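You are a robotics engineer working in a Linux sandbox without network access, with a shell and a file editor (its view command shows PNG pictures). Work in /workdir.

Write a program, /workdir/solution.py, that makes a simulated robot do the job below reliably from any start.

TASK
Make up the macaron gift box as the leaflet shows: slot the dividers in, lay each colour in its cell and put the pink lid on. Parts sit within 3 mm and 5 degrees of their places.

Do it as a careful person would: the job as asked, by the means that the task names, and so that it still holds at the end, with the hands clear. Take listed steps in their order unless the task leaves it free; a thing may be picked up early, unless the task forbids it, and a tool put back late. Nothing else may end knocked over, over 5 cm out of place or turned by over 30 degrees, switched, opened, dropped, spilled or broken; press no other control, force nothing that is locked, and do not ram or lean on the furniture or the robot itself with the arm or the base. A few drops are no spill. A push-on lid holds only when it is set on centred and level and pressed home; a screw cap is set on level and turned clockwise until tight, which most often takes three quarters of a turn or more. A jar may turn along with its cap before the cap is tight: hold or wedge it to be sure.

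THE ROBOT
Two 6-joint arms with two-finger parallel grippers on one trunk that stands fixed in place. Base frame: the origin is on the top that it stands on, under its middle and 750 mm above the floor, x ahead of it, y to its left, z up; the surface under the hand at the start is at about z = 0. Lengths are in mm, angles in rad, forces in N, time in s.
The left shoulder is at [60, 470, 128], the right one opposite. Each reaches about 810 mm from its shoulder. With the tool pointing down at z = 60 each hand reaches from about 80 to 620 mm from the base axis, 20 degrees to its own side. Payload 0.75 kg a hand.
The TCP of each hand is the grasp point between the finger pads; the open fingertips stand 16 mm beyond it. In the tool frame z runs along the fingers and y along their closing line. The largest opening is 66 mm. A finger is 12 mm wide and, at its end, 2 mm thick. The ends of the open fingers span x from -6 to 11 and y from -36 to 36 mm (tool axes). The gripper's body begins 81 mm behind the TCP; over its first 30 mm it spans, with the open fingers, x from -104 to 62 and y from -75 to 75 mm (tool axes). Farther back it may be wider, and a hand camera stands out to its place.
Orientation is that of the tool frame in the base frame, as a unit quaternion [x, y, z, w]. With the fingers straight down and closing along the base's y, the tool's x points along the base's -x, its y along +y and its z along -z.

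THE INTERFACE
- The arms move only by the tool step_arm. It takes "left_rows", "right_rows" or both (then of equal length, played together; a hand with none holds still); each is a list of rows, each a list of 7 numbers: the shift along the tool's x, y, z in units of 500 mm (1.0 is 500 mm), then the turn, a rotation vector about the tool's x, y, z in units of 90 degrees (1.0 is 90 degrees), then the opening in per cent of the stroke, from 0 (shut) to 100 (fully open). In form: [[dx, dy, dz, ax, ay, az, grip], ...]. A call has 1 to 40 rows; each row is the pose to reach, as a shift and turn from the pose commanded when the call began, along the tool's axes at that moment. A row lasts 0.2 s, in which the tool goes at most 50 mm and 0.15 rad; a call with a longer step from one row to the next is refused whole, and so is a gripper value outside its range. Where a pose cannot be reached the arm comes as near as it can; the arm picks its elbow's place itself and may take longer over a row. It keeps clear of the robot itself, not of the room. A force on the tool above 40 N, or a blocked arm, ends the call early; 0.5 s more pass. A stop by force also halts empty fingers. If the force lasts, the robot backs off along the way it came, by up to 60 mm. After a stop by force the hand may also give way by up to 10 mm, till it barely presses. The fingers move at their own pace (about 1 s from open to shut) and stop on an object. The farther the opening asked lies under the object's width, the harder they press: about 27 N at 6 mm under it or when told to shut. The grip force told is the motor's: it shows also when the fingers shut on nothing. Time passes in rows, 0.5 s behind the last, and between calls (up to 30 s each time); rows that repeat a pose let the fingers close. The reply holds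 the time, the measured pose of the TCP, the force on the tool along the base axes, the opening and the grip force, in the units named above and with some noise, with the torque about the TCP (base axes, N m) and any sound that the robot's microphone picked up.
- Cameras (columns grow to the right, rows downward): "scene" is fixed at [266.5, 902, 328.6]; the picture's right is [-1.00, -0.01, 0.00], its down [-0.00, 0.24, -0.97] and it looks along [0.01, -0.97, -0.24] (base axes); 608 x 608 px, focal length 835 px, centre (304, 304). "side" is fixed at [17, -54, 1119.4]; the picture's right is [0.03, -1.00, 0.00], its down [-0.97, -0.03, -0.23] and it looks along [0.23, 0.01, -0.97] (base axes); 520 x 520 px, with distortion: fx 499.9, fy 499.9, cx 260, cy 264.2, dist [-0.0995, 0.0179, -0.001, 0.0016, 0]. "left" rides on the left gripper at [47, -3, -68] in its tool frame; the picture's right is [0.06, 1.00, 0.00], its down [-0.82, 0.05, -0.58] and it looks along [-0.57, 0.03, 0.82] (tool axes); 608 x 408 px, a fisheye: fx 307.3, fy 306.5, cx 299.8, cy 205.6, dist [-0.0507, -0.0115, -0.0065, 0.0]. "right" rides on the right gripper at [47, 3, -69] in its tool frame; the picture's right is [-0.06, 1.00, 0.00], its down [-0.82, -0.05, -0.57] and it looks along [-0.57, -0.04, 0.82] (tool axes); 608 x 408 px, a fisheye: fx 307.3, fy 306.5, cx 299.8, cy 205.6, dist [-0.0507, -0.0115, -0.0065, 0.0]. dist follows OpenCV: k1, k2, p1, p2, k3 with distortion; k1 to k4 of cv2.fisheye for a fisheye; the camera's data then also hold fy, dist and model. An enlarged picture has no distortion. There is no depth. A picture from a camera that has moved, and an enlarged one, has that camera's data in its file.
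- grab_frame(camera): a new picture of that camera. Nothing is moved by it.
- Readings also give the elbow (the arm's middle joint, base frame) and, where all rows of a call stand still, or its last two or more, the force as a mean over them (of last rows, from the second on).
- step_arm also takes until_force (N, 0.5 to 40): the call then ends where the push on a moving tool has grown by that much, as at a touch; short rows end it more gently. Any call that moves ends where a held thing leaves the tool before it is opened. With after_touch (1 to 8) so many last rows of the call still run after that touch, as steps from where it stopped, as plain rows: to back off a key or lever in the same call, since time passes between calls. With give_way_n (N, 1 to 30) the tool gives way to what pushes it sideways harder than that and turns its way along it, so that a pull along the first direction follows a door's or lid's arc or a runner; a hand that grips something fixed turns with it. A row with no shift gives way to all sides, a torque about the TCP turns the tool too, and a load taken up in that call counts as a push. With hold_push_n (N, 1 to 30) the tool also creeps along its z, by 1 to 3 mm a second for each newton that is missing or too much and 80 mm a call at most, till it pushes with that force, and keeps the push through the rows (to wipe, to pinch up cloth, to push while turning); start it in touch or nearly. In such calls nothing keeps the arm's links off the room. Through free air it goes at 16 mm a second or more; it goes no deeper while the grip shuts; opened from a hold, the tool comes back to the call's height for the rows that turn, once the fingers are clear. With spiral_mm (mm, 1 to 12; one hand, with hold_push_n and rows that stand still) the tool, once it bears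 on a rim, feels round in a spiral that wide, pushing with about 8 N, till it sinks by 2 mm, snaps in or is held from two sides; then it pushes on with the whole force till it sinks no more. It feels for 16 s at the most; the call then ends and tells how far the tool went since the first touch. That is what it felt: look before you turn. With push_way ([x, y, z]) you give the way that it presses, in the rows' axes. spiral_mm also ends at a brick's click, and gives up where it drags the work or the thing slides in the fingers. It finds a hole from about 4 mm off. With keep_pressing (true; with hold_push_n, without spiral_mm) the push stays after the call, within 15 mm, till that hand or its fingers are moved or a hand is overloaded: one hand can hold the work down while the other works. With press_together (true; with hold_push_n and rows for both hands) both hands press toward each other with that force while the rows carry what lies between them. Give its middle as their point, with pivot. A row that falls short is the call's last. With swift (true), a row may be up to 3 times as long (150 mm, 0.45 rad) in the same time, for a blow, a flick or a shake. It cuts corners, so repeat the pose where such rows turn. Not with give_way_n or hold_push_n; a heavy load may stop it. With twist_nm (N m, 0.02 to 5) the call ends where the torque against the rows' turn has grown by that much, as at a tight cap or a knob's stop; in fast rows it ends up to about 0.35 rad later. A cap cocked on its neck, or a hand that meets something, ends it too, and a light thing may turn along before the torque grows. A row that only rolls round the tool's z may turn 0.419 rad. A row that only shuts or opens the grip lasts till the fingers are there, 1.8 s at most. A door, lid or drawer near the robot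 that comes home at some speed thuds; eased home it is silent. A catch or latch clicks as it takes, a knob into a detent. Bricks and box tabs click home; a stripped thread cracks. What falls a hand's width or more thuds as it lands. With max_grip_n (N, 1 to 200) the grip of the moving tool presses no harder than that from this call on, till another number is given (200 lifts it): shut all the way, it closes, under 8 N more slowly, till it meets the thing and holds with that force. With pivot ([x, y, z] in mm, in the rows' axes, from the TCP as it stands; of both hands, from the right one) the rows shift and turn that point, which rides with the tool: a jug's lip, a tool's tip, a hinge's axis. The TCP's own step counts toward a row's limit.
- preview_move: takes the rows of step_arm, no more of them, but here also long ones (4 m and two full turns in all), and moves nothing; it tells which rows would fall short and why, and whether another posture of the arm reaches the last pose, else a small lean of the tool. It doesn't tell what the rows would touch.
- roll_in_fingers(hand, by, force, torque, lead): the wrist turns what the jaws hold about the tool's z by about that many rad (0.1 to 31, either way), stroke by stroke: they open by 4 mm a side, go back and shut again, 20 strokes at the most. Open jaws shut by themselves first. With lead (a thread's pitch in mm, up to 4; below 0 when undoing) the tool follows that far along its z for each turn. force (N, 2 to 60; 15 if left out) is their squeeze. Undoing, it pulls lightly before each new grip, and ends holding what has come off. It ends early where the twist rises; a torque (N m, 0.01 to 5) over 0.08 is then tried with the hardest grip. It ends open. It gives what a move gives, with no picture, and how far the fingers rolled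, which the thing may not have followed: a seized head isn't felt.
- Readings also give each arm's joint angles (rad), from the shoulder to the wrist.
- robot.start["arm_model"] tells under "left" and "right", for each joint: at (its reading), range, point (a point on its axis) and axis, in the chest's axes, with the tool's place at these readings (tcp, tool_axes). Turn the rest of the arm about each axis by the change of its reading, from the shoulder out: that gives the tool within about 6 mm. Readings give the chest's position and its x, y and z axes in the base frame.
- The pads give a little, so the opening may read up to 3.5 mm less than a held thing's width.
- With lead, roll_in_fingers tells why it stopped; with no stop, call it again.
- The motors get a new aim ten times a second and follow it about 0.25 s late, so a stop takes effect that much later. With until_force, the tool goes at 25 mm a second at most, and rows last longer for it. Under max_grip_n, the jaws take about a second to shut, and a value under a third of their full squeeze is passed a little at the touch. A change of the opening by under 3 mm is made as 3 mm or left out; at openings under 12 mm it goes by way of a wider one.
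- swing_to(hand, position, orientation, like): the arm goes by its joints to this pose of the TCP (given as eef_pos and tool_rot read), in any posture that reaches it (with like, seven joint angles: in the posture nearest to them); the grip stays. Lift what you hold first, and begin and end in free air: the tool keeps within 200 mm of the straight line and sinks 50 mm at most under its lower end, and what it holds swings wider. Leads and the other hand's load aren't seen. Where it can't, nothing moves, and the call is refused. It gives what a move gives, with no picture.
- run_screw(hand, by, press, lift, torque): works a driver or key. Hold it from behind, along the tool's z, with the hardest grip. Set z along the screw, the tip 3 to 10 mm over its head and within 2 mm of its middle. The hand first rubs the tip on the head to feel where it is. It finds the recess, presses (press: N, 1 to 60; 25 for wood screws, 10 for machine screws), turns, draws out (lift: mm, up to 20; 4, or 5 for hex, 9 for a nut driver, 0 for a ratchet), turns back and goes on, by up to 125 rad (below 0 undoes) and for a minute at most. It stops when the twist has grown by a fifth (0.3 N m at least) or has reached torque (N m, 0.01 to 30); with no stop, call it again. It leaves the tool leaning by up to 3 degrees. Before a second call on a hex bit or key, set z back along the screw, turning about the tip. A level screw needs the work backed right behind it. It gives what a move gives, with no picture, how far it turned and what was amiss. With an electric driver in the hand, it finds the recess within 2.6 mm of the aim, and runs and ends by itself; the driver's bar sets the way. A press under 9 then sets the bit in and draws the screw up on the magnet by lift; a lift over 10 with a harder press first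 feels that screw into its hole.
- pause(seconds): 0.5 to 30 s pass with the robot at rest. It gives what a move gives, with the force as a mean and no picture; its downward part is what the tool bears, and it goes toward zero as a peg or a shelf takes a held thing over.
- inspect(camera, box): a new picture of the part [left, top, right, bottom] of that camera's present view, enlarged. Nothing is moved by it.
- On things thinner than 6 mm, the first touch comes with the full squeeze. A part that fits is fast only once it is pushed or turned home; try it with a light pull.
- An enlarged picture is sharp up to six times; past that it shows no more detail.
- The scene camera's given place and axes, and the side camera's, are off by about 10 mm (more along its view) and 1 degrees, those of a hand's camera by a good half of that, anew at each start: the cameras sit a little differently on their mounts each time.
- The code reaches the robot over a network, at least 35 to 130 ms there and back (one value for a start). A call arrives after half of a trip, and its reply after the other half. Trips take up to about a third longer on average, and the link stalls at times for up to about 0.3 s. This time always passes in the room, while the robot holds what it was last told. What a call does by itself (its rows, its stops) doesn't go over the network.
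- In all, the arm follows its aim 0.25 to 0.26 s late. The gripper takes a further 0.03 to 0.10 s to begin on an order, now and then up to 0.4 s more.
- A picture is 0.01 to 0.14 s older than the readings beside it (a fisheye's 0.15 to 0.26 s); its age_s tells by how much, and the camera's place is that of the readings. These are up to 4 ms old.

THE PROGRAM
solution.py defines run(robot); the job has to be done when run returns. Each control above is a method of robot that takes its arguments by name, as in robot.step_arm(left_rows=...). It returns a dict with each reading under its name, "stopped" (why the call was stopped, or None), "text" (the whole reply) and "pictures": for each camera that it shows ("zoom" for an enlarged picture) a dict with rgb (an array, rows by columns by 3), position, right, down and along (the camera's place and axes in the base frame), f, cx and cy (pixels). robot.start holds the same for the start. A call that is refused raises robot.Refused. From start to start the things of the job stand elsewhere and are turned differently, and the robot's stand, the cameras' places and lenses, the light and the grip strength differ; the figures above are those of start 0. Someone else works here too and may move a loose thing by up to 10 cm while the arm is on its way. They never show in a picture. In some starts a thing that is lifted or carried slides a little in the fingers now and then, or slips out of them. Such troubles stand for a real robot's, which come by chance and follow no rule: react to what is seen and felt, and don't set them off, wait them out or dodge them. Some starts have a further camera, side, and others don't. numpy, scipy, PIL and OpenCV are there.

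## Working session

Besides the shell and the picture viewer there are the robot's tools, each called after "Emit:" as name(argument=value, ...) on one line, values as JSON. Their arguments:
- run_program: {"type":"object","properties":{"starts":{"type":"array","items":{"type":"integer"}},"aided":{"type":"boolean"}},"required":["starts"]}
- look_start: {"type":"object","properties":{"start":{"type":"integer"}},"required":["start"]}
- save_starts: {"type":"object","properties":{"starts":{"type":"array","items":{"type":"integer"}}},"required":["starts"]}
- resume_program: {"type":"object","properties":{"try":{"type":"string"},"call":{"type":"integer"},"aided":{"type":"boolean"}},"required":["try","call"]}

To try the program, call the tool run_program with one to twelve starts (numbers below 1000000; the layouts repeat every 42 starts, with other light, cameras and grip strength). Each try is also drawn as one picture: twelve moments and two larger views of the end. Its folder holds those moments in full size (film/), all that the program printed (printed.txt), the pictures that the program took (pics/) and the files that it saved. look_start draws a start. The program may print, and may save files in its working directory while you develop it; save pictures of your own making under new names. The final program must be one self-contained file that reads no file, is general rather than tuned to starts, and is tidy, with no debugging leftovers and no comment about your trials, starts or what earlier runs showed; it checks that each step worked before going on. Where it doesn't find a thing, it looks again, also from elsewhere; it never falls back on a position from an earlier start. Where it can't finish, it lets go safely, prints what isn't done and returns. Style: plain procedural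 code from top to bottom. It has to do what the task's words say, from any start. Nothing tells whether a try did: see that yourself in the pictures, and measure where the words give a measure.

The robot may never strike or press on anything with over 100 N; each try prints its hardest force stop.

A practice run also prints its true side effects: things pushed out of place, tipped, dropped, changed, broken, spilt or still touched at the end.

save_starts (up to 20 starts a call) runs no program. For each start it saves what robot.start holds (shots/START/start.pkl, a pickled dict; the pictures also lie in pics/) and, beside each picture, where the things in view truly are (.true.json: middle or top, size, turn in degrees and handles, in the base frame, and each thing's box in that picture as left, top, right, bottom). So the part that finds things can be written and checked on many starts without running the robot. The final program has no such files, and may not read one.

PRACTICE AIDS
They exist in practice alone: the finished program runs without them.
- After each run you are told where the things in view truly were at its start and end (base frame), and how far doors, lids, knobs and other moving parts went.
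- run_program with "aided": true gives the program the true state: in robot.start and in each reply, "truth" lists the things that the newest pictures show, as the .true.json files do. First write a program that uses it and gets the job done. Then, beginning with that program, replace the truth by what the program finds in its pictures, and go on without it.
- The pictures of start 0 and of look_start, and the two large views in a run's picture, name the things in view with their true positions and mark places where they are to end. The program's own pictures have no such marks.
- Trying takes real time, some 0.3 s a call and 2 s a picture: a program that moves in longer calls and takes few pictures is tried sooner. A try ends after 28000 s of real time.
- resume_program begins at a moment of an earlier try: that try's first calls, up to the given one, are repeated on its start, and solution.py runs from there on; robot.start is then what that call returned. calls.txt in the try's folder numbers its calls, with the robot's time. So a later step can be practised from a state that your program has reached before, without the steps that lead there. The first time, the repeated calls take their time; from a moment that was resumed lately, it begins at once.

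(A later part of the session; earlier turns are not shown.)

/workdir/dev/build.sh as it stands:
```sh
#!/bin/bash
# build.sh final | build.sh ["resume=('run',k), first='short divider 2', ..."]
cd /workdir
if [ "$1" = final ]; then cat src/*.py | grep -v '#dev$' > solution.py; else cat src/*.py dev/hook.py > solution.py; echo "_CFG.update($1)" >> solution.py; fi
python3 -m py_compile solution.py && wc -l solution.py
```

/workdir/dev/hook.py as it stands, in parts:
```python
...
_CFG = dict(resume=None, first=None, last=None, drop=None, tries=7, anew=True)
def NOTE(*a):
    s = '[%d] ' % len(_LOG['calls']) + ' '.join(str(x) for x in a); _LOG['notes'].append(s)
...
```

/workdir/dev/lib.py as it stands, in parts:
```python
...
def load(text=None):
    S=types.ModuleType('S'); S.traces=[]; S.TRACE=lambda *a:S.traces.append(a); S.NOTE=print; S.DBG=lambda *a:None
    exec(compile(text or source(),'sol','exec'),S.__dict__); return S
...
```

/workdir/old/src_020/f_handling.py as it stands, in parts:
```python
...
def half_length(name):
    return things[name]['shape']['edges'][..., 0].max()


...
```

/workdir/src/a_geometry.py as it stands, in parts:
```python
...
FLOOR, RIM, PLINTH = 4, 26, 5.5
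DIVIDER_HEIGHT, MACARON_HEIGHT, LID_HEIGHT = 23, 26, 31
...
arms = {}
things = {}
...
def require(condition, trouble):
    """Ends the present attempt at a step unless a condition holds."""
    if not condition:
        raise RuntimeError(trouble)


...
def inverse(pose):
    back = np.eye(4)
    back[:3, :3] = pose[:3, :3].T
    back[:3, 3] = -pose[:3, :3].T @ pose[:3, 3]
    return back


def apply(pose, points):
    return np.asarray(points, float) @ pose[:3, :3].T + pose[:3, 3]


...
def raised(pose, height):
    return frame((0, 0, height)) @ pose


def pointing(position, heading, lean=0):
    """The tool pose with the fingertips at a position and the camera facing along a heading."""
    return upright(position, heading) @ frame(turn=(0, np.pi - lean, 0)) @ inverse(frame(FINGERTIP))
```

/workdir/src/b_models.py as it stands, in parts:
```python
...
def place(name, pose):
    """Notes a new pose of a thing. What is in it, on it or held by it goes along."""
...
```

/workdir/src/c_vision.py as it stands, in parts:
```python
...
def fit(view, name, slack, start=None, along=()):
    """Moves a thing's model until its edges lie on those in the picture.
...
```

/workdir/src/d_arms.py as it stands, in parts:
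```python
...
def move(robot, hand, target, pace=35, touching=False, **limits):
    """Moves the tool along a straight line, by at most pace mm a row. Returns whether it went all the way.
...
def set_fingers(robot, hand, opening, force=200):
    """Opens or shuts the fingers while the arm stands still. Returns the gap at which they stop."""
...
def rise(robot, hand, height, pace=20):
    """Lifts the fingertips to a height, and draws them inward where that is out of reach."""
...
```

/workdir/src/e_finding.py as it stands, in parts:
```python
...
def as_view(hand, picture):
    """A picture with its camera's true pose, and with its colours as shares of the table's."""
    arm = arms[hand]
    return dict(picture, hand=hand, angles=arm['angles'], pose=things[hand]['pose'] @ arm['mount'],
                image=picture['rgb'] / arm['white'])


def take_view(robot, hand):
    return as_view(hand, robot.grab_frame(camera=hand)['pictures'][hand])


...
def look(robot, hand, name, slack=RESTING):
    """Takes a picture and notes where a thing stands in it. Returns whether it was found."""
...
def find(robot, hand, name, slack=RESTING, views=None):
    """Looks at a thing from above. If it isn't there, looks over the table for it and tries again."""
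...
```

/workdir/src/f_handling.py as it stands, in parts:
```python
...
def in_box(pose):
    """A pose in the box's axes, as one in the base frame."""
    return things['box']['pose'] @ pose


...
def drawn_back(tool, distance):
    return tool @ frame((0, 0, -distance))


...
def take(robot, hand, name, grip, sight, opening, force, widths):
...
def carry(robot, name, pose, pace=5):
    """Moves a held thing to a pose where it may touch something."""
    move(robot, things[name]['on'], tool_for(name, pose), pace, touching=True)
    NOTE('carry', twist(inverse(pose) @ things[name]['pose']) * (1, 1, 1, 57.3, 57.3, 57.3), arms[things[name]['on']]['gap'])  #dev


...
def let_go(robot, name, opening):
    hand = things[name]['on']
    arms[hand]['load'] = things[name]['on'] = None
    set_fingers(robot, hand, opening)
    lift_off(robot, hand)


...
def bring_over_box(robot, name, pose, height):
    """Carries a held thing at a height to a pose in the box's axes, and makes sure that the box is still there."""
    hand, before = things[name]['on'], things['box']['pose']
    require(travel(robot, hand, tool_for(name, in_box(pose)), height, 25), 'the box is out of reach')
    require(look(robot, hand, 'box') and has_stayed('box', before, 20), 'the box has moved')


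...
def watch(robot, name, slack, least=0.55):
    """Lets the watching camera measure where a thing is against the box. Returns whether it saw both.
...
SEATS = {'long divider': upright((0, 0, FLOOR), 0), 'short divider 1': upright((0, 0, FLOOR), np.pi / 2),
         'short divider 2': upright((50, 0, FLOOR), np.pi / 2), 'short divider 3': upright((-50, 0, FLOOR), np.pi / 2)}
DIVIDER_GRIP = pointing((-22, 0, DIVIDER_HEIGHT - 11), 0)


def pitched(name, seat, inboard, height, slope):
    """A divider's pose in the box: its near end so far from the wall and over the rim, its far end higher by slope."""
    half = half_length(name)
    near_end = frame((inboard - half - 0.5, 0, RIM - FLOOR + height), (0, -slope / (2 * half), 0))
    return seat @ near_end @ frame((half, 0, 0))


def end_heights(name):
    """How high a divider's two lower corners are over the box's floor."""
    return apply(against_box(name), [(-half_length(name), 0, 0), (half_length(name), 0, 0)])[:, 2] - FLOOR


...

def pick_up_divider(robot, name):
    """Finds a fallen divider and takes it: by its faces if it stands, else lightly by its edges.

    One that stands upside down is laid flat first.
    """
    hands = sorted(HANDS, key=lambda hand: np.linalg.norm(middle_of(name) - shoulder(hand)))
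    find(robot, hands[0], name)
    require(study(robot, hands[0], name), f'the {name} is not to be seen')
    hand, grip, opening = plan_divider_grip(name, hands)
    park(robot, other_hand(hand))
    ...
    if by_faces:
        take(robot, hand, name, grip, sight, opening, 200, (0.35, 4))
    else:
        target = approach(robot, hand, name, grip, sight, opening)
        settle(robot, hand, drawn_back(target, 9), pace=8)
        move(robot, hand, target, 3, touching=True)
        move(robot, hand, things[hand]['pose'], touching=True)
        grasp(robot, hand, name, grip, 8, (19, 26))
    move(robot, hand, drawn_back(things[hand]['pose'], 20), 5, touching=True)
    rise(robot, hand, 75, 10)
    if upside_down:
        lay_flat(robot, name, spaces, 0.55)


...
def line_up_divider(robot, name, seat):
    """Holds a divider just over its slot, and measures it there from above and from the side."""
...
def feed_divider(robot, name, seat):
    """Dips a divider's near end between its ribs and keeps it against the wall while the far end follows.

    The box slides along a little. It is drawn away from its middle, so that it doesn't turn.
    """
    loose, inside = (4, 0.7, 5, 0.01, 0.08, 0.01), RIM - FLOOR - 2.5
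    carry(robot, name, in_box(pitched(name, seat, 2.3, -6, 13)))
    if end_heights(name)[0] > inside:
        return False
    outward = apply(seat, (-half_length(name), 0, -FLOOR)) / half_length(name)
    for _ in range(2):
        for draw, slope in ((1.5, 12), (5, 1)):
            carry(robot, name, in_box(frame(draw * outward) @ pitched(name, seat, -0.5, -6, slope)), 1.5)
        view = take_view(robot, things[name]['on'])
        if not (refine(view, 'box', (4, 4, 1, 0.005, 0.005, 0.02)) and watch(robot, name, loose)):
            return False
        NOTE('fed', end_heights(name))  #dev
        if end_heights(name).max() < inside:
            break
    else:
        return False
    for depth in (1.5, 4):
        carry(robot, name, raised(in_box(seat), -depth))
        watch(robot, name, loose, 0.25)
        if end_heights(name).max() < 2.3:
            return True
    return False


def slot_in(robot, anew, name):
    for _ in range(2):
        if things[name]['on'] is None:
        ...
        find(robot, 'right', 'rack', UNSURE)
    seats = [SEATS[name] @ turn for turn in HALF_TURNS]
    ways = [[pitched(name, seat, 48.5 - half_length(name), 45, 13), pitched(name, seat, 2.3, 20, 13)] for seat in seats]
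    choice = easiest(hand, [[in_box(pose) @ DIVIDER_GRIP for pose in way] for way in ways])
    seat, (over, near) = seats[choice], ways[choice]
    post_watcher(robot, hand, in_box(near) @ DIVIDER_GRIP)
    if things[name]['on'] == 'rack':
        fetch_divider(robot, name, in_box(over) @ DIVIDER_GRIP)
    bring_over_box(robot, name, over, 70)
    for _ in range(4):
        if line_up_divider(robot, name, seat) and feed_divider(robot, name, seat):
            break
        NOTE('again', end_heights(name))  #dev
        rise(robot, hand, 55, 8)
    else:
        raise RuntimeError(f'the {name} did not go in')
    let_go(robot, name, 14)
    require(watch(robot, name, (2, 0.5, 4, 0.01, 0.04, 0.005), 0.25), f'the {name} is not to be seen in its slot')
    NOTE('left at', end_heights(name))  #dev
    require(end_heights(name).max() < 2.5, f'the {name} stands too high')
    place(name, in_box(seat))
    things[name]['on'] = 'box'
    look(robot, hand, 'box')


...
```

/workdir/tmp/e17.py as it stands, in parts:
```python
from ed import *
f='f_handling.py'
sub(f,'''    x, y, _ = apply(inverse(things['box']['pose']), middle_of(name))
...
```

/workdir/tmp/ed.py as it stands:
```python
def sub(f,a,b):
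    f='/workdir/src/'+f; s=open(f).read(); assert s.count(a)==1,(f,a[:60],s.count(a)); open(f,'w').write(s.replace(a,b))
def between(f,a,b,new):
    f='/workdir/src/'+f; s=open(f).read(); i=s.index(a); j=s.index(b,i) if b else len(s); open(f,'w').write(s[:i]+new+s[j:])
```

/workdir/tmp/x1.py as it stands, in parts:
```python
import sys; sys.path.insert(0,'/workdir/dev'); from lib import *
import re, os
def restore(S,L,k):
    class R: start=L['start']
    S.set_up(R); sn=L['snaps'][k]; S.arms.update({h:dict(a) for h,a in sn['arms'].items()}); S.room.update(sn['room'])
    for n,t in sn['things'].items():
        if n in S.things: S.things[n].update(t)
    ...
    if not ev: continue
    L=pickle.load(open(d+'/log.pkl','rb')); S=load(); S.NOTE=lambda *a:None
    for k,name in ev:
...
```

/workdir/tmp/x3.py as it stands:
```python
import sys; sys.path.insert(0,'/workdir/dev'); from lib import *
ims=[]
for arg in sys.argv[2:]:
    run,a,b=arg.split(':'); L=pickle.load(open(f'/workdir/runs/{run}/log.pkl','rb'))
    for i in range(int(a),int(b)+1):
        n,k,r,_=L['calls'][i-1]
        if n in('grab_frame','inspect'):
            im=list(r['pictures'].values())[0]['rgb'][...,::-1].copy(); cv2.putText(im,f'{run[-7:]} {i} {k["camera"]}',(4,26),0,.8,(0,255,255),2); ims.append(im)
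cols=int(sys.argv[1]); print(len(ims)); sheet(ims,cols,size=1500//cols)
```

```bash
cd /workdir && cat > tmp/e18.py <<'E'
from ed import *
f='f_handling.py'
sub(f,'''def pick_up_divider(robot, name):
''','''def draw_out(robot, name, height):
    """Lifts a held divider. If it sits fast in the box, so that the box comes along, both are set down again."""
    hand = things[name]['on']
    start = things[hand]['pose']
    move(robot, hand, drawn_back(start, 20), 5, touching=True)
    rise(robot, hand, height, 10)
    hanging = things[hand]['pose'] @ inverse(start) @ things['box']['pose']
    pose, share = fit(take_view(robot, hand), 'box', (5, 5, 5, 0.1, 0.1, 0.05), hanging)
    NOTE('hanging', round(share, 2), pose[2, 3].round(), hanging[2, 3].round())  #dev
    if share > 0.6 and pose[2, 3] > 20:
        move(robot, hand, start, 6, touching=True)
        let_go(robot, name, arms[hand]['gap'] + 12)
        raise RuntimeError(f'the box hung on the {name}')


def stands_in_slot(robot, name):
    """Whether a divider that has left the fingers has dropped into its slot with both ends."""
    find(robot, 'right', 'box')
    seat = in_box(SEATS[name])
    pose, share = fit(take_view(robot, 'right'), name, (1, 1, 5, 0.01, 0.04, 0.02), seat)
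    ends = apply(inverse(seat) @ pose, [(side * half_length(name), 0, DIVIDER_HEIGHT / 2) for side in (-1, 1)])
    NOTE('in slot', name, round(share, 2), ends[:, 1], ends[:, 2] - 11.5)  #dev
    return share > 0.45 and np.abs(ends[:, 1]).max() < 1.4 and ends[:, 2].max() < DIVIDER_HEIGHT / 2 + 8


def pick_up_divider(robot, name):
''')
sub(f,'''    move(robot, hand, drawn_back(things[hand]['pose'], 20), 5, touching=True)
    rise(robot, hand, 75, 10)
    if upside_down:''','''    draw_out(robot, name, 75)
    if upside_down:''')
sub(f,'''    loose, inside = (4, 0.7, 5, 0.01, 0.08, 0.01), RIM - FLOOR - 2.5
''','''    inside = RIM - FLOOR - 2.5
''')
sub(f,'''watch(robot, name, loose)):
            return False
        NOTE('fed', end_heights(name))  #dev
        if end_heights(name).max() < inside:
            break
    else:
        return False
    for depth in (1.5, 4):
        carry(robot, name, raised(in_box(seat), -depth))
        watch(robot, name, loose, 0.25)
        if end_heights(name).max() < 2.3:
            return True
    return False


def slot_in(robot, anew, name):
''','''watch(robot, name, DIVIDER_SLACK)):
            return False
        NOTE('fed', end_heights(name))  #dev
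        if end_heights(name).max() < inside:
            return True
    return False


def press_home(robot, name, seat):
    """Pushes a held divider down its slot. Returns whether it is seen to reach the floor."""
    for depth in (1.5, 4):
        carry(robot, name, raised(in_box(seat), -depth))
        watch(robot, name, DIVIDER_SLACK, 0.25)
        if end_heights(name).max() < 2.3:
            return True
    return False


def insert_divider(robot, name, seat, over):
    """Carries a held divider over the box, and works it into its slot."""
    bring_over_box(robot, name, over, 70)
    for _ in range(4):
        if line_up_divider(robot, name, seat) and feed_divider(robot, name, seat) and press_home(robot, name, seat):
            return
        NOTE('again', end_heights(name))  #dev
        draw_out(robot, name, 55)
    raise RuntimeError(f'the {name} did not go in')


def slot_in(robot, anew, name):
    if things[name]['on'] in (None, 'box'):
        things[name]['on'] = 'box' if stands_in_slot(robot, name) else None
''')
between(f,'''    bring_over_box(robot, name, over, 70)
    for _ in range(4):
        if line_up_divider(robot, name, seat) and feed_divider(robot, name, seat):
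''','''    let_go(robot, name, 14)
    require(watch''','''    if things[name]['on'] == 'box':
        place(name, in_box(seat))
        take(robot, hand, name, DIVIDER_GRIP, lambda: look(robot, hand, 'box'), 12, 200, (0.35, 4))
        press_home(robot, name, seat)
    else:
        insert_divider(robot, name, seat, over)
''')
sub(f,'''DIVIDER_GRIP = pointing((-22, 0, DIVIDER_HEIGHT - 11), 0)
''','''DIVIDER_GRIP = pointing((-22, 0, DIVIDER_HEIGHT - 11), 0)
DIVIDER_SLACK = (4, 0.7, 5, 0.01, 0.08, 0.01)
''')
E
cd tmp && python3 e18.py && cd .. && grep -n -A38 "^def slot_in" src/f_handling.py; grep -n -A8 "^def place\b\|^def place(\|^def family" src/*.py
```

```text
473:def slot_in(robot, anew, name):
474-    if things[name]['on'] in (None, 'box'):
475-        things[name]['on'] = 'box' if stands_in_slot(robot, name) else None
476-    for _ in range(2):
477-        if things[name]['on'] is None:
478-            pick_up_divider(robot, name)
479-    require(things[name]['on'], f'the {name} is upside down')
480-    if things[name]['on'] in HANDS and things[name]['width'] > 10:
481-        hand_over(robot, name)
482-    hand = 'left' if things[name]['on'] == 'left' else 'right'
483-    if anew:
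484-        find(robot, hand, 'box')
485-    bring_box_within_reach(robot)
486-    if anew and things[name]['on'] == 'rack':
487-        find(robot, 'right', 'rack', UNSURE)
488-    seats = [SEATS[name] @ turn for turn in HALF_TURNS]
489-    ways = [[pitched(name, seat, 48.5 - half_length(name), 45, 13), pitched(name, seat, 2.3, 20, 13)] for seat in seats]
490-    choice = easiest(hand, [[in_box(pose) @ DIVIDER_GRIP for pose in way] for way in ways])
491-    seat, (over, near) = seats[choice], ways[choice]
492-    post_watcher(robot, hand, in_box(near) @ DIVIDER_GRIP)
493-    if things[name]['on'] == 'rack':
494-        fetch_divider(robot, name, in_box(over) @ DIVIDER_GRIP)
495-    if things[name]['on'] == 'box':
496-        place(name, in_box(seat))
497-        take(robot, hand, name, DIVIDER_GRIP, lambda: look(robot, hand, 'box'), 12, 200, (0.35, 4))
498-        press_home(robot, name, seat)
499-    else:
500-        insert_divider(robot, name, seat, over)
501-    let_go(robot, name, 14)
502-    require(watch(robot, name, (2, 0.5, 4, 0.01, 0.04, 0.005), 0.25), f'the {name} is not to be seen in its slot')
503-    NOTE('left at', end_heights(name))  #dev
504-    require(end_heights(name).max() < 2.5, f'the {name} stands too high')
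505-    place(name, in_box(seat))
506-    things[name]['on'] = 'box'
507-    look(robot, hand, 'box')
508-
509-
510-def check_dividers(robot, anew):
511-    """Makes sure that the dividers are still in their slots after the fingers have worked between them."""
src/b_models.py:126:def place(name, pose):
src/b_models.py-127-    """Notes a new pose of a thing. What is in it, on it or held by it goes along."""
src/b_models.py-128-    change = pose @ inverse(things[name]['pose'])
src/b_models.py-129-    things[name]['pose'] = frame(pose[:3, 3], twist(pose)[3:])
src/b_models.py-130-    for other, thing in things.items():
src/b_models.py-131-        if thing['on'] == name:
src/b_models.py-132-            place(other, change @ thing['pose'])
src/b_models.py-133-
src/b_models.py-134-
--
src/b_models.py:140:def family(name):
src/b_models.py-141-    """A thing and all that goes along with it."""
src/b_models.py-142-    return [name] + [member for other in things if things[other]['on'] == name for member in family(other)]
src/b_models.py-143-
```

```bash
cd /workdir && cat > tmp/e19.py <<'E'
from ed import *
f='f_handling.py'
between(f,'def stands_in_slot(robot, name):','def pick_up_divider','''def recognise_in_slot(robot, name):
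    """Notes whether a divider that has left the fingers has dropped into its slot with both ends."""
    find(robot, 'right', 'box')
    seat, things[name]['on'] = in_box(SEATS[name]), None
    pose, share = fit(take_view(robot, 'right'), name, (1, 1, 5, 0.01, 0.04, 0.02), seat)
    ends = apply(inverse(seat) @ pose, [(side * half_length(name), 0, DIVIDER_HEIGHT / 2) for side in (-1, 1)])
    NOTE('in slot', name, round(share, 2), ends[:, 1], ends[:, 2] - 11.5)  #dev
    if share > 0.45 and np.abs(ends[:, 1]).max() < 1.4 and ends[:, 2].max() < DIVIDER_HEIGHT / 2 + 8:
        things[name].update(pose=seat, on='box')


''')
sub(f,'''        things[name]['on'] = 'box' if stands_in_slot(robot, name) else None
''','''        recognise_in_slot(robot, name)
''')
E
cd tmp && python3 e19.py && cd .. && cat >> dev/hook.py <<'E'
_feed, _SLOTTED = feed_divider, set()
def feed_divider(robot, name, seat):
    if _CFG.get('slotdrop') and name not in _SLOTTED:
        _SLOTTED.add(name); hand = things[name]['on']; way = _RNG.choice(_CFG['slotdrop'])
        if way == 'dip': carry(robot, name, in_box(pitched(name, seat, 2.3, -6, 13)))
        if way == 'level': carry(robot, name, in_box(pitched(name, seat, 0.5, 3, 0)))
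        if way == 'fed': _feed(robot, name, seat)
        arms[hand]['load'] = things[name]['on'] = None; set_fingers(robot, hand, 9); NOTE('PRACTICE SLOTDROP', name, way)
        raise RuntimeError('practice')
    return _feed(robot, name, seat)
E
dev/build.sh "slotdrop=['ready','dip','level','fed'], last='short divider 3'"
```

```text
2134 solution.py
```

Emit:
run_program(starts=[5,36,22,8])

```text
start 5: the program ran to its end; ended at 594 s after 289 calls; force stops 0; side effects: none; picture: runs/053_start5/film.png
truly, at the start (base frame, mm): gift box middle [303.0, -23.0, 13.0], turned 87.0 degrees; long divider middle [230.0, -272.0, 20.0], turned -110.0 degrees; short divider middle [139.0, -240.0, 20.0], turned -110.0 degrees; short divider middle [169.0, -251.0, 20.0], turned -110.0 degrees; short divider middle [199.0, -261.0, 20.0], turned -110.0 degrees; red macaron middle [336.0, 300.0, 17.0], turned -64.0 degrees; orange macaron middle [433.0, 267.0, 17.0], turned -27.0 degrees; blue macaron middle [238.0, 333.0, 17.0], turned 10.0 degrees; beige macaron middle [302.0, 202.0, 17.0], turned 47.0 degrees; blue macaron middle [368.0, 234.0, 17.0], turned -53.0 degrees; beige macaron middle [304.0, 365.0, 17.0], turned -16.0 degrees; red macaron middle [401.0, 332.0, 17.0], turned 21.0 degrees; orange macaron middle [270.0, 268.0, 17.0], turned 58.0 degrees; gift box lid middle [396.0, -314.0, 26.0], turned 101.0 degrees; divider rack middle [184.0, -256.0, 8.0], turned -110.0 degrees; square tray middle [336.0, 300.0, 6.0], turned -64.0 degrees
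truly, at the end (base frame, mm): gift box middle [207.0, 13.0, 13.0], turned 180.0 degrees; long divider middle [207.0, 13.0, 16.0], turned 0.0 degrees; short divider middle [258.0, 13.0, 16.0], turned -90.0 degrees; short divider middle [157.0, 13.0, 16.0], turned -90.0 degrees; short divider middle [208.0, 13.0, 16.0], turned -90.0 degrees; red macaron middle [336.0, 300.0, 17.0], turned -64.0 degrees; orange macaron middle [433.0, 267.0, 17.0], turned -27.0 degrees; blue macaron middle [238.0, 333.0, 17.0], turned 10.0 degrees; beige macaron middle [302.0, 202.0, 17.0], turned 47.0 degrees; blue macaron middle [368.0, 234.0, 17.0], turned -53.0 degrees; beige macaron middle [304.0, 365.0, 17.0], turned -16.0 degrees; red macaron middle [401.0, 332.0, 17.0], turned 21.0 degrees; orange macaron middle [270.0, 268.0, 17.0], turned 58.0 degrees; gift box lid middle [396.0, -314.0, 26.0], turned 101.0 degrees; black macaron middle [369.0, 398.0, 17.0], turned -64.0 degrees; square tray middle [336.0, 300.0, 6.0], turned -64.0 degrees
Trouble: practice.
Trouble: practice.
Trouble: practice.
Trouble: practice.
The gift box is made up.

start 36: the program ran to its end; ended at 649 s after 316 calls; force stops 0; side effects: none; picture: runs/053_start36/film.png
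truly, at the start (base frame, mm): gift box middle [276.0, 19.0, 13.0], turned -67.0 degrees; long divider middle [234.0, -237.0, 20.0], turned -96.0 degrees; short divider middle [139.0, -227.0, 20.0], turned -96.0 degrees; short divider middle [171.0, -230.0, 20.0], turned -96.0 degrees; short divider middle [202.0, -234.0, 20.0], turned -96.0 degrees; red macaron middle [340.0, 316.0, 17.0], turned -110.0 degrees; orange macaron middle [383.0, 222.0, 17.0], turned -73.0 degrees; blue macaron middle [297.0, 410.0, 17.0], turned -36.0 degrees; beige macaron middle [247.0, 273.0, 17.0], turned 1.0 degrees; blue macaron middle [315.0, 248.0, 17.0], turned -99.0 degrees; beige macaron middle [366.0, 385.0, 17.0], turned -62.0 degrees; red macaron middle [409.0, 291.0, 17.0], turned -25.0 degrees; orange macaron middle [272.0, 342.0, 17.0], turned 12.0 degrees; gift box lid middle [419.0, -336.0, 26.0], turned 153.0 degrees; black macaron middle [434.0, 359.0, 17.0], turned -110.0 degrees; square tray middle [340.0, 316.0, 6.0], turned -110.0 degrees
truly, at the end (base frame, mm): gift box middle [228.0, 9.0, 13.0], turned 0.0 degrees; long divider middle [228.0, 9.0, 16.0], turned -180.0 degrees; short divider middle [178.0, 9.0, 16.0], turned -90.0 degrees; short divider middle [278.0, 10.0, 16.0], turned -90.0 degrees; short divider middle [228.0, 10.0, 16.0], turned -90.0 degrees; red macaron middle [340.0, 316.0, 17.0], turned -110.0 degrees; orange macaron middle [383.0, 222.0, 17.0], turned -73.0 degrees; blue macaron middle [297.0, 410.0, 17.0], turned -36.0 degrees; beige macaron middle [247.0, 273.0, 17.0], turned 1.0 degrees; blue macaron middle [315.0, 248.0, 17.0], turned -99.0 degrees; beige macaron middle [366.0, 385.0, 17.0], turned -62.0 degrees; red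 macaron middle [409.0, 291.0, 17.0], turned -25.0 degrees; orange macaron middle [272.0, 342.0, 17.0], turned 12.0 degrees; gift box lid middle [419.0, -336.0, 26.0], turned 153.0 degrees; square tray middle [340.0, 316.0, 6.0], turned -110.0 degrees; black macaron middle [434.0, 359.0, 17.0], turned -110.0 degrees
Trouble: practice.
Trouble: practice.
Trouble: practice.
Trouble: practice.
The gift box is made up.

start 22: the program ran to its end; ended at 883 s after 415 calls; force stops 0; side effects: none; picture: runs/053_start22/film.png
truly, at the start (base frame, mm): gift box middle [350.0, -1.0, 13.0], turned -33.0 degrees; long divider middle [180.0, -214.0, 20.0], turned -82.0 degrees; short divider middle [84.0, -227.0, 20.0], turned -82.0 degrees; short divider middle [116.0, -223.0, 20.0], turned -82.0 degrees; short divider middle [148.0, -218.0, 20.0], turned -82.0 degrees; red macaron middle [345.0, 269.0, 17.0], turned -83.0 degrees; orange macaron middle [426.0, 206.0, 17.0], turned -46.0 degrees; blue macaron middle [263.0, 332.0, 17.0], turned -9.0 degrees; beige macaron middle [281.0, 188.0, 17.0], turned 28.0 degrees; blue macaron middle [354.0, 197.0, 17.0], turned -72.0 degrees; beige macaron middle [336.0, 341.0, 17.0], turned -35.0 degrees; red macaron middle [417.0, 278.0, 17.0], turned 2.0 degrees; orange macaron middle [272.0, 260.0, 17.0], turned 39.0 degrees; gift box lid middle [336.0, -321.0, 26.0], turned -88.0 degrees; black macaron middle [408.0, 350.0, 17.0], turned -83.0 degrees; square tray middle [345.0, 269.0, 6.0], turned -83.0 degrees
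truly, at the end (base frame, mm): gift box middle [211.0, 11.0, 13.0], turned 0.0 degrees; long divider middle [211.0, 11.0, 16.0], turned -180.0 degrees; short divider middle [161.0, 11.0, 16.0], turned -90.0 degrees; short divider middle [261.0, 11.0, 16.0], turned -90.0 degrees; short divider middle [211.0, 11.0, 16.0], turned -90.0 degrees; red macaron middle [345.0, 269.0, 17.0], turned -83.0 degrees; orange macaron middle [426.0, 206.0, 17.0], turned -46.0 degrees; blue macaron middle [263.0, 332.0, 17.0], turned -9.0 degrees; beige macaron middle [281.0, 188.0, 17.0], turned 28.0 degrees; blue macaron middle [354.0, 197.0, 17.0], turned -72.0 degrees; beige macaron middle [336.0, 341.0, 17.0], turned -35.0 degrees; red macaron middle [417.0, 278.0, 17.0], turned 2.0 degrees; orange macaron middle [272.0, 260.0, 17.0], turned 39.0 degrees; gift box lid middle [336.0, -321.0, 26.0], turned -88.0 degrees; black macaron middle [408.0, 350.0, 17.0], turned -83.0 degrees; square tray middle [345.0, 269.0, 6.0], turned -83.0 degrees
Trouble: practice.
Trouble: practice.
Trouble: practice.
Trouble: the box hung on the short divider 2.
Trouble: practice.
The gift box is made up.

start 8: the program ran to its end; ended at 927 s after 404 calls; force stops 0; side effects: none; picture: runs/053_start8/film.png
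truly, at the start (base frame, mm): gift box middle [238.0, -14.0, 13.0], turned 168.0 degrees; long divider middle [247.0, -261.0, 20.0], turned -75.0 degrees; short divider middle [154.0, -286.0, 20.0], turned -75.0 degrees; short divider middle [185.0, -278.0, 20.0], turned -75.0 degrees; short divider middle [216.0, -269.0, 20.0], turned -75.0 degrees; red macaron middle [398.0, 293.0, 17.0], turned -88.0 degrees; orange macaron middle [474.0, 223.0, 17.0], turned -51.0 degrees; blue macaron middle [322.0, 363.0, 17.0], turned -14.0 degrees; beige macaron middle [328.0, 217.0, 17.0], turned 23.0 degrees; blue macaron middle [401.0, 220.0, 17.0], turned -77.0 degrees; beige macaron middle [395.0, 366.0, 17.0], turned -40.0 degrees; red macaron middle [471.0, 296.0, 17.0], turned -3.0 degrees; orange macaron middle [325.0, 290.0, 17.0], turned 34.0 degrees; gift box lid middle [438.0, -275.0, 26.0], turned -93.0 degrees; square tray middle [398.0, 293.0, 6.0], turned -88.0 degrees; black macaron middle [468.0, 369.0, 17.0], turned -88.0 degrees
truly, at the end (base frame, mm): gift box middle [221.0, 11.0, 13.0], turned -179.0 degrees; long divider middle [221.0, 11.0, 16.0], turned 1.0 degrees; short divider middle [156.0, -285.0, 20.0], turned -75.0 degrees; short divider middle [271.0, 7.0, 28.0], turned -89.0 degrees; short divider middle [221.0, 11.0, 16.0], turned -89.0 degrees; red macaron middle [398.0, 293.0, 17.0], turned -88.0 degrees; orange macaron middle [474.0, 223.0, 17.0], turned -51.0 degrees; blue macaron middle [322.0, 363.0, 17.0], turned -14.0 degrees; beige macaron middle [328.0, 217.0, 17.0], turned 23.0 degrees; blue macaron middle [401.0, 220.0, 17.0], turned -77.0 degrees; beige macaron middle [395.0, 366.0, 17.0], turned -40.0 degrees;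 red macaron middle [471.0, 296.0, 17.0], turned -3.0 degrees; orange macaron middle [325.0, 290.0, 17.0], turned 34.0 degrees; gift box lid middle [438.0, -275.0, 26.0], turned -93.0 degrees; square tray middle [398.0, 293.0, 6.0], turned -88.0 degrees; black macaron middle [468.0, 369.0, 17.0], turned -88.0 degrees
Trouble: practice.
Trouble: practice.
Trouble: practice.
Trouble: the box hung on the short divider 2.
Trouble: the box hung on the short divider 2.
Trouble: the box hung on the short divider 2.
Trouble: the box hung on the short divider 2.
Trouble: the box hung on the short divider 2.
Trouble: the box hung on the short divider 2.
Not done: the short divider 2.
```

```bash
cd /workdir && for s in 5 36 22 8; do echo == $s; grep -E "SLOTDROP|in slot|hanging|fallen 3|left at|take .*divider|TROUBLE the" runs/053_start$s/notes.txt | cut -c1-140; done
```

```text
== 5
[81] take long divider 1.1 [ 1.42 -0.06  1.6 ]
[95] PRACTICE SLOTDROP long divider fed
[105] in slot long divider 0.96 [-0.48 -0.7 ] [-1.75 -1.98]
[119] take long divider 1.1 [-0.65  0.71  0.12]
[126] left at [-0.99  0.52]
[137] take short divider 1 1.1 [-0.75 -0.15  0.69]
[147] PRACTICE SLOTDROP short divider 1 level
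[156] in slot short divider 1 0.68 [0.29 0.04] [1.3  1.12]
[169] take short divider 1 1.1 [-0.55  0.59 -0.54]
[176] left at [0.31 0.15]
[187] take short divider 2 1.1 [-0.47 -0.21  1.07]
[196] PRACTICE SLOTDROP short divider 2 ready
[205] in slot short divider 2 0.48 [ 0.24 -0.15] [1.75 1.49]
[219] take short divider 2 1.1 [2.65 0.69 0.43]
[226] left at [0.04 0.02]
[244] take short divider 3 1.1 [ 0.54 -0.25  0.29]
[254] PRACTICE SLOTDROP short divider 3 dip
[263] in slot short divider 3 0.59 [-0.31 -0.4 ] [1.27 0.87]
[276] take short divider 3 1.1 [ 0.81 -0.18  0.17]
[283] left at [0.5  1.87]
== 36
[79] take long divider 0.9 [-0.06  0.09 -0.53]
[88] PRACTICE SLOTDROP long divider ready
[98] in slot long divider 0.9 [ 4.41 -1.5 ] [20.53  3.11]
[107] fallen 3 long divider 0.96 [210.31  12.02  25.73] [-0.09 -0.01  1.  ] -1.0
[115] take long divider 0.9 [-0.25  0.81  0.6 ]
[118] hanging 0 46.0 46.0
[142] left at [ 0.43 -0.22]
[156] take short divider 1 0.9 [-0.2  -0.52  0.96]
[165] PRACTICE SLOTDROP short divider 1 ready
[174] in slot short divider 1 0.53 [-0.17 -0.33] [1.65 1.55]
[188] take short divider 1 0.9 [-0.75  0.75  0.22]
[195] left at [-0.17 -0.19]
[211] take short divider 2 1.1 [ 0.01  0.37 -0.05]
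[221] PRACTICE SLOTDROP short divider 2 level
[230] in slot short divider 2 0.59 [ 0.15 -0.38] [2.78 2.25]
[247] take short divider 2 1.1 [-0.73 -0.2  -0.76]
[254] left at [0.26 0.84]
[271] take short divider 3 1.1 [ 0.45  0.53 -0.72]
[280] PRACTICE SLOTDROP short divider 3 ready
[289] in slot short divider 3 0.62 [-0.16  0.68] [0.71 1.23]
[304] take short divider 3 0.9 [-0.35 -0.37  0.46]
[311] left at [0.23 0.62]
== 22
[80] take long divider 1.0 [ 0.1  -0.3  -0.09]
[89] PRACTICE SLOTDROP long divider ready
[99] in slot long divider 0.9 [ 3.32 -2.2 ] [13.96  4.73]
[108] fallen 3 long divider 0.99 [208.43   9.74  25.72] [-0.11 -0.    0.99] -0.0
[116] take long divider 0.7 [ 0.25  0.11 -0.21]
[119] hanging 0 45.0 45.0
[146] left at [-2.15 -0.87]
[162] take short divider 1 1.0 [-0.38 -0.08 -0.52]
[172] PRACTICE SLOTDROP short divider 1 level
[181] in slot short divider 1 0.46 [0.35 1.05] [0.69 0.62]
[195] take short divider 1 0.7 [1.2  0.74 1.03]
[202] left at [-0.34 -0.1 ]
[221] take short divider 2 1.0 [-0.7  -0.69 -1.15]
[235] PRACTICE SLOTDROP short divider 2 fed
[244] in slot short divider 2 0.4 [ 0.   -0.03] [1.31 1.79]
[253] fallen 3 short divider 2 0.95 [272.44   4.37  12.71] [ 0.02 -0.05  1.  ] 90.0
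[264] take short divider 2 0.7 [-0.19 -0.02  0.61]
[267] hanging 0.64 60.0 60.0
[272] TROUBLE the box hung on the short divider 2 
[278] in slot short divider 2 0.45 [-2.22  0.01] [9.19 6.97]
[286] fallen 3 short divider 2 0.87 [271.85   3.33  23.82] [-0.2  -0.    0.98] 89.0
[296] take short divider 2 1.0 [-0.28 -0.27  0.62]
[299] hanging 0.51 45.0 44.0
[329] left at [0.38 0.68]
[370] take short divider 3 1.0 [-1.07  0.11 -1.22]
[379] PRACTICE SLOTDROP short divider 3 ready
[388] in slot short divider 3 0.6 [0.05 0.32] [1.34 1.41]
[402] take short divider 3 1.0 [-0.77  0.11 -0.59]
[409] left at [-0.46  0.4 ]
== 8
[82] take long divider 1.1 [-0.49  0.09 -1.54]
[96] PRACTICE SLOTDROP long divider fed
[106] in slot long divider 0.84 [0.62 0.38] [-1.72 -0.77]
[121] take long divider 0.8 [-0.65  1.56  0.3 ]
[128] left at [-0.32  0.68]
[141] take short divider 1 0.8 [0.48 0.4  1.17]
[150] PRACTICE SLOTDROP short divider 1 ready
[159] in slot short divider 1 0.48 [-0.08  0.23] [1.39 1.23]
[173] take short divider 1 0.8 [ 0.61  0.14 -0.26]
[180] left at [-0.03  0.23]
[196] take short divider 2 0.8 [-0.11 -0.27 -0.22]
[206] PRACTICE SLOTDROP short divider 2 dip
[215] in slot short divider 2 0.43 [0.19 0.16] [0.04 0.19]
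[224] fallen 3 short divider 2 0.91 [265.6   10.76  15.68] [ 0.03 -0.06  1.  ] 91.0
[235] take short divider 2 0.8 [-0.24 -0.3  -0.22]
[238] hanging 0.67 58.0 58.0
[243] TROUBLE the box hung on the short divider 2 
[248] in slot short divider 2 0.41 [0.05 0.37] [0.66 0.6 ]
[257] fallen 3 short divider 2 0.95 [269.12  10.39  12.53] [ 0.02 -0.02  1.  ] 91.0
[268] take short divider 2 0.8 [0.53 0.19 0.92]
[271] hanging 0.66 58.0 59.0
[276] TROUBLE the box hung on the short divider 2 
[282] in slot short divider 2 0.69 [-2.7   0.31] [9.89 4.7 ]
[291] fallen 3 short divider 2 0.94 [268.97   6.93  28.29] [-0.16  0.01  0.99] 90.0
[300] take short divider 2 0.8 [ 1.09 -0.2   0.1 ]
[303] hanging 0.68 47.0 47.0
[308] TROUBLE the box hung on the short divider 2 
[314] in slot short divider 2 0.6 [-3.15  0.21] [10.55  6.44]
[323] fallen 3 short divider 2 0.93 [270.84   4.06  26.07] [-0.21  0.01  0.98] 89.0
[331] take short divider 2 0.8 [-0.43 -0.41  0.78]
[334] hanging 0.63 49.0 50.0
[339] TROUBLE the box hung on the short divider 2 
[345] in slot short divider 2 0.69 [-2.91  0.07] [9.72 5.72]
[354] fallen 3 short divider 2 0.94 [271.06   5.21  28.75] [-0.2   0.01  0.98] 90.0
[362] take short divider 2 0.8 [-0.63  0.24 -0.26]
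[365] hanging 0.63 50.0 50.0
[370] TROUBLE the box hung on the short divider 2 
[376] in slot short divider 2 0.58 [-2.99  0.24] [9.4  6.15]
[385] fallen 3 short divider 2 0.92 [271.33   5.4   28.58] [ 0.21 -0.01  0.98] -90.0
[393] take short divider 2 0.8 [ 0.47  0.14 -0.87]
[396] hanging 0.65 49.0 50.0
[401] TROUBLE the box hung on the short divider 2 
```

```bash
cd /workdir && python3 tmp/x3.py 3 053_start22:267:267 053_start22:299:303 053_start8:215:215 053_start8:238:238  053_start8:282:282 053_start8:296:296 053_start8:303:303; sed -n '/^\[296\]/,/^\[329\]/p' runs/053_start22/notes.txt | cut -c1-150
```

```text
7
[296] take short divider 2 1.0 [-0.28 -0.27  0.62]
[299] hanging 0.51 45.0 44.0
[309] refine right box 0.95 [-0.1  -0.32 -0.27 -0.08  0.12  0.03]
[310] watch box 0.99 [-1.62 -1.58  0.98 -0.04 -0.19  0.02]
[310] refine left short divider 2 0.99 [-1.82  0.    2.5  -0.04  0.87 -0.08]
[312] refine right box 0.96 [ 0.19 -0.31 -0.65  0.04  0.1   0.02]
[313] watch box 0.98 [-0.32  0.21  0.94 -0.06 -0.09 -0.04]
[313] refine left short divider 2 0.96 [-0.39  0.04 -0.92  0.   -0.11 -0.05]
[314] carry [-0.69 -0.44  0.99 -0.16  0.1  -0.23] 1.0
[315] carry [-1.8   0.52 -1.76  0.1   0.1  -0.07] 1.0
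[316] carry [ 2.07 -0.06  3.86 -0.28 -0.63  0.01] 1.0
[317] refine right box 0.94 [ 5.13 -4.25  0.62  0.08 -0.06 -0.54]
[318] watch box 0.99 [-0.74 -0.88 -0.22 -0.12  0.08  0.06]
[318] refine left short divider 2 1.0 [ 1.27  0.15  1.38  0.15 -0.13 -0.03]
[318] fed [20.05 22.19]
[319] carry [-0.6  -0.21 -1.11 -0.08  0.29 -0.27] 1.0
[320] carry [ 0.75  0.1   0.99 -0.23 -0.19 -0.09] 1.0
[321] refine right box 0.94 [ 5.67 -5.46  0.11 -0.1   0.09 -0.41]
[322] watch box 0.99 [-0.42 -0.38  0.41  0.02 -0.07 -0.04]
[322] refine left short divider 2 0.97 [ 0.43  0.09 -0.01  0.    0.08 -0.09]
[322] fed [16.78 18.13]
[323] carry [-1.59  0.66  1.89  0.1   0.08 -0.34] 1.0
[324] watch box 0.98 [ 0.03 -2.22  0.11 -0.04  0.01 -0.41]
[324] refine left short divider 2 0.6 [ 4.87 -0.11 -0.24  0.06 -0.67  0.18]
[329] watch box 0.99 [-0.1  -0.18  0.26 -0.01  0.02 -0.01]
```

View /workdir/tmp/a.png

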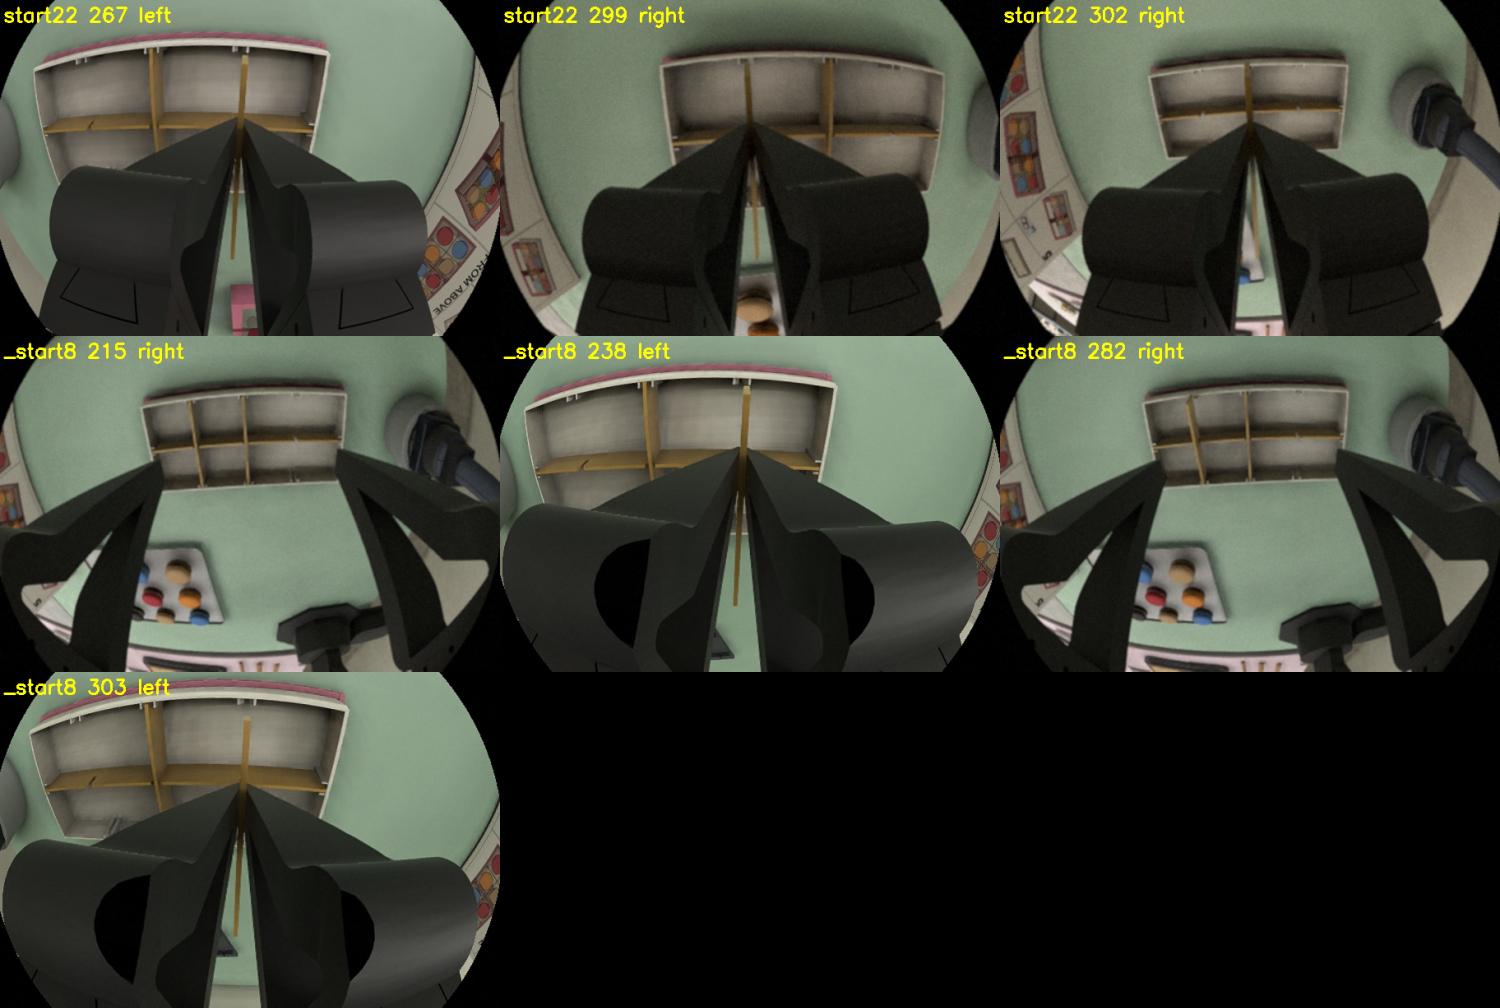

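```bash
cd /workdir && cat > tmp/x6.py <<'E'
import sys; sys.path.insert(0,'/workdir/dev'); sys.path.insert(0,'/workdir/tmp'); from lib import *
from x1 import restore
import re,os
S=load(); S.NOTE=lambda *a:None
pos,neg=[],[]
for d in sorted(glob.glob('/workdir/runs/053_*')):
    L=pickle.load(open(d+'/log.pkl','rb')); T=open(d+'/notes.txt').read()
    for m in re.finditer(r'\[(\d+)\] hanging (\S+)',T):
        j=int(m[1]); h=L['calls'][j-1][1]['camera']; restore(S,L,j-1); v=S.as_view(h,L['calls'][j-1][2]['pictures'][h])
        print(d[-8:],j,m[2],'stayed',round(S.fit(v,'box',(5,5,5,.1,.1,.05))[1],2))
    for m in re.finditer(r'\[(\d+)\] in slot (\w+ divider(?: \d)?) ',T):
        j=int(m[1]); restore(S,L,j-1); v=S.as_view('right',L['calls'][j-1][2]['pictures']['right']); names=list(S.SEATS)
        for n in names[names.index(m[2])+1:]:
            seat=S.in_box(S.SEATS[n]); p,s=S.fit(v,n,(1,1,5,.01,.04,.02),seat); neg.append(round(s,2))
print(sorted(neg))
E
python3 tmp/x6.py
```

```text
_start22 119 0 stayed 0.99
_start22 267 0.64 stayed 0.99
_start22 299 0.51 stayed 0.96
_start36 118 0 stayed 0.98
3_start8 238 0.67 stayed 0.97
3_start8 271 0.66 stayed 0.99
3_start8 303 0.68 stayed 0.98
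3_start8 334 0.63 stayed 0.99
3_start8 365 0.63 stayed 0.99
3_start8 396 0.65 stayed 0.99
[0, 0, 0, 0, 0, 0, 0, 0, 0, 0, 0, 0, 0, 0, 0, 0, 0, 0, 0, 0, 0, 0, 0, 0, 0, 0, 0, 0, 0, 0]
```

```bash
cd /workdir && cat > tmp/e20.py <<'E'
from ed import *
f='f_handling.py'
between(f,"""    hanging = things[hand]['pose'] @ inverse(start)""","""        move(robot, hand, start, 6, touching=True)""","""    view, box = take_view(robot, hand), things['box']['pose']
    stayed, hanging = (fit(view, 'box', (5, 5, 5, 0.1, 0.1, 0.05), tool @ inverse(start) @ box)[1]
                       for tool in (start, things[hand]['pose']))
    NOTE('hanging', round(hanging, 2), 'stayed', round(stayed, 2))  #dev
    if hanging > max(0.7, stayed + 0.3):
""")
sub(f,"if share > 0.45 and np.abs(ends[:, 1])","if share > 0.3 and np.abs(ends[:, 1])")
E
cd tmp && python3 e20.py && cd .. && grep -n -A17 "^def draw_out" src/f_handling.py; dev/build.sh "slotdrop=['ready','dip','level','fed'], last='short divider 3', seed=1"
```

```text
330:def draw_out(robot, name, height):
331-    """Lifts a held divider. If it sits fast in the box, so that the box comes along, both are set down again."""
332-    hand = things[name]['on']
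333-    start = things[hand]['pose']
334-    move(robot, hand, drawn_back(start, 20), 5, touching=True)
335-    rise(robot, hand, height, 10)
336-    view, box = take_view(robot, hand), things['box']['pose']
337-    stayed, hanging = (fit(view, 'box', (5, 5, 5, 0.1, 0.1, 0.05), tool @ inverse(start) @ box)[1]
338-                       for tool in (start, things[hand]['pose']))
339-    NOTE('hanging', round(hanging, 2), 'stayed', round(stayed, 2))  #dev
340-    if hanging > max(0.7, stayed + 0.3):
341-        move(robot, hand, start, 6, touching=True)
342-        let_go(robot, name, arms[hand]['gap'] + 12)
343-        raise RuntimeError(f'the box hung on the {name}')
344-
345-
346-def recognise_in_slot(robot, name):
347-    """Notes whether a divider that has left the fingers has dropped into its slot with both ends."""
2135 solution.py
```

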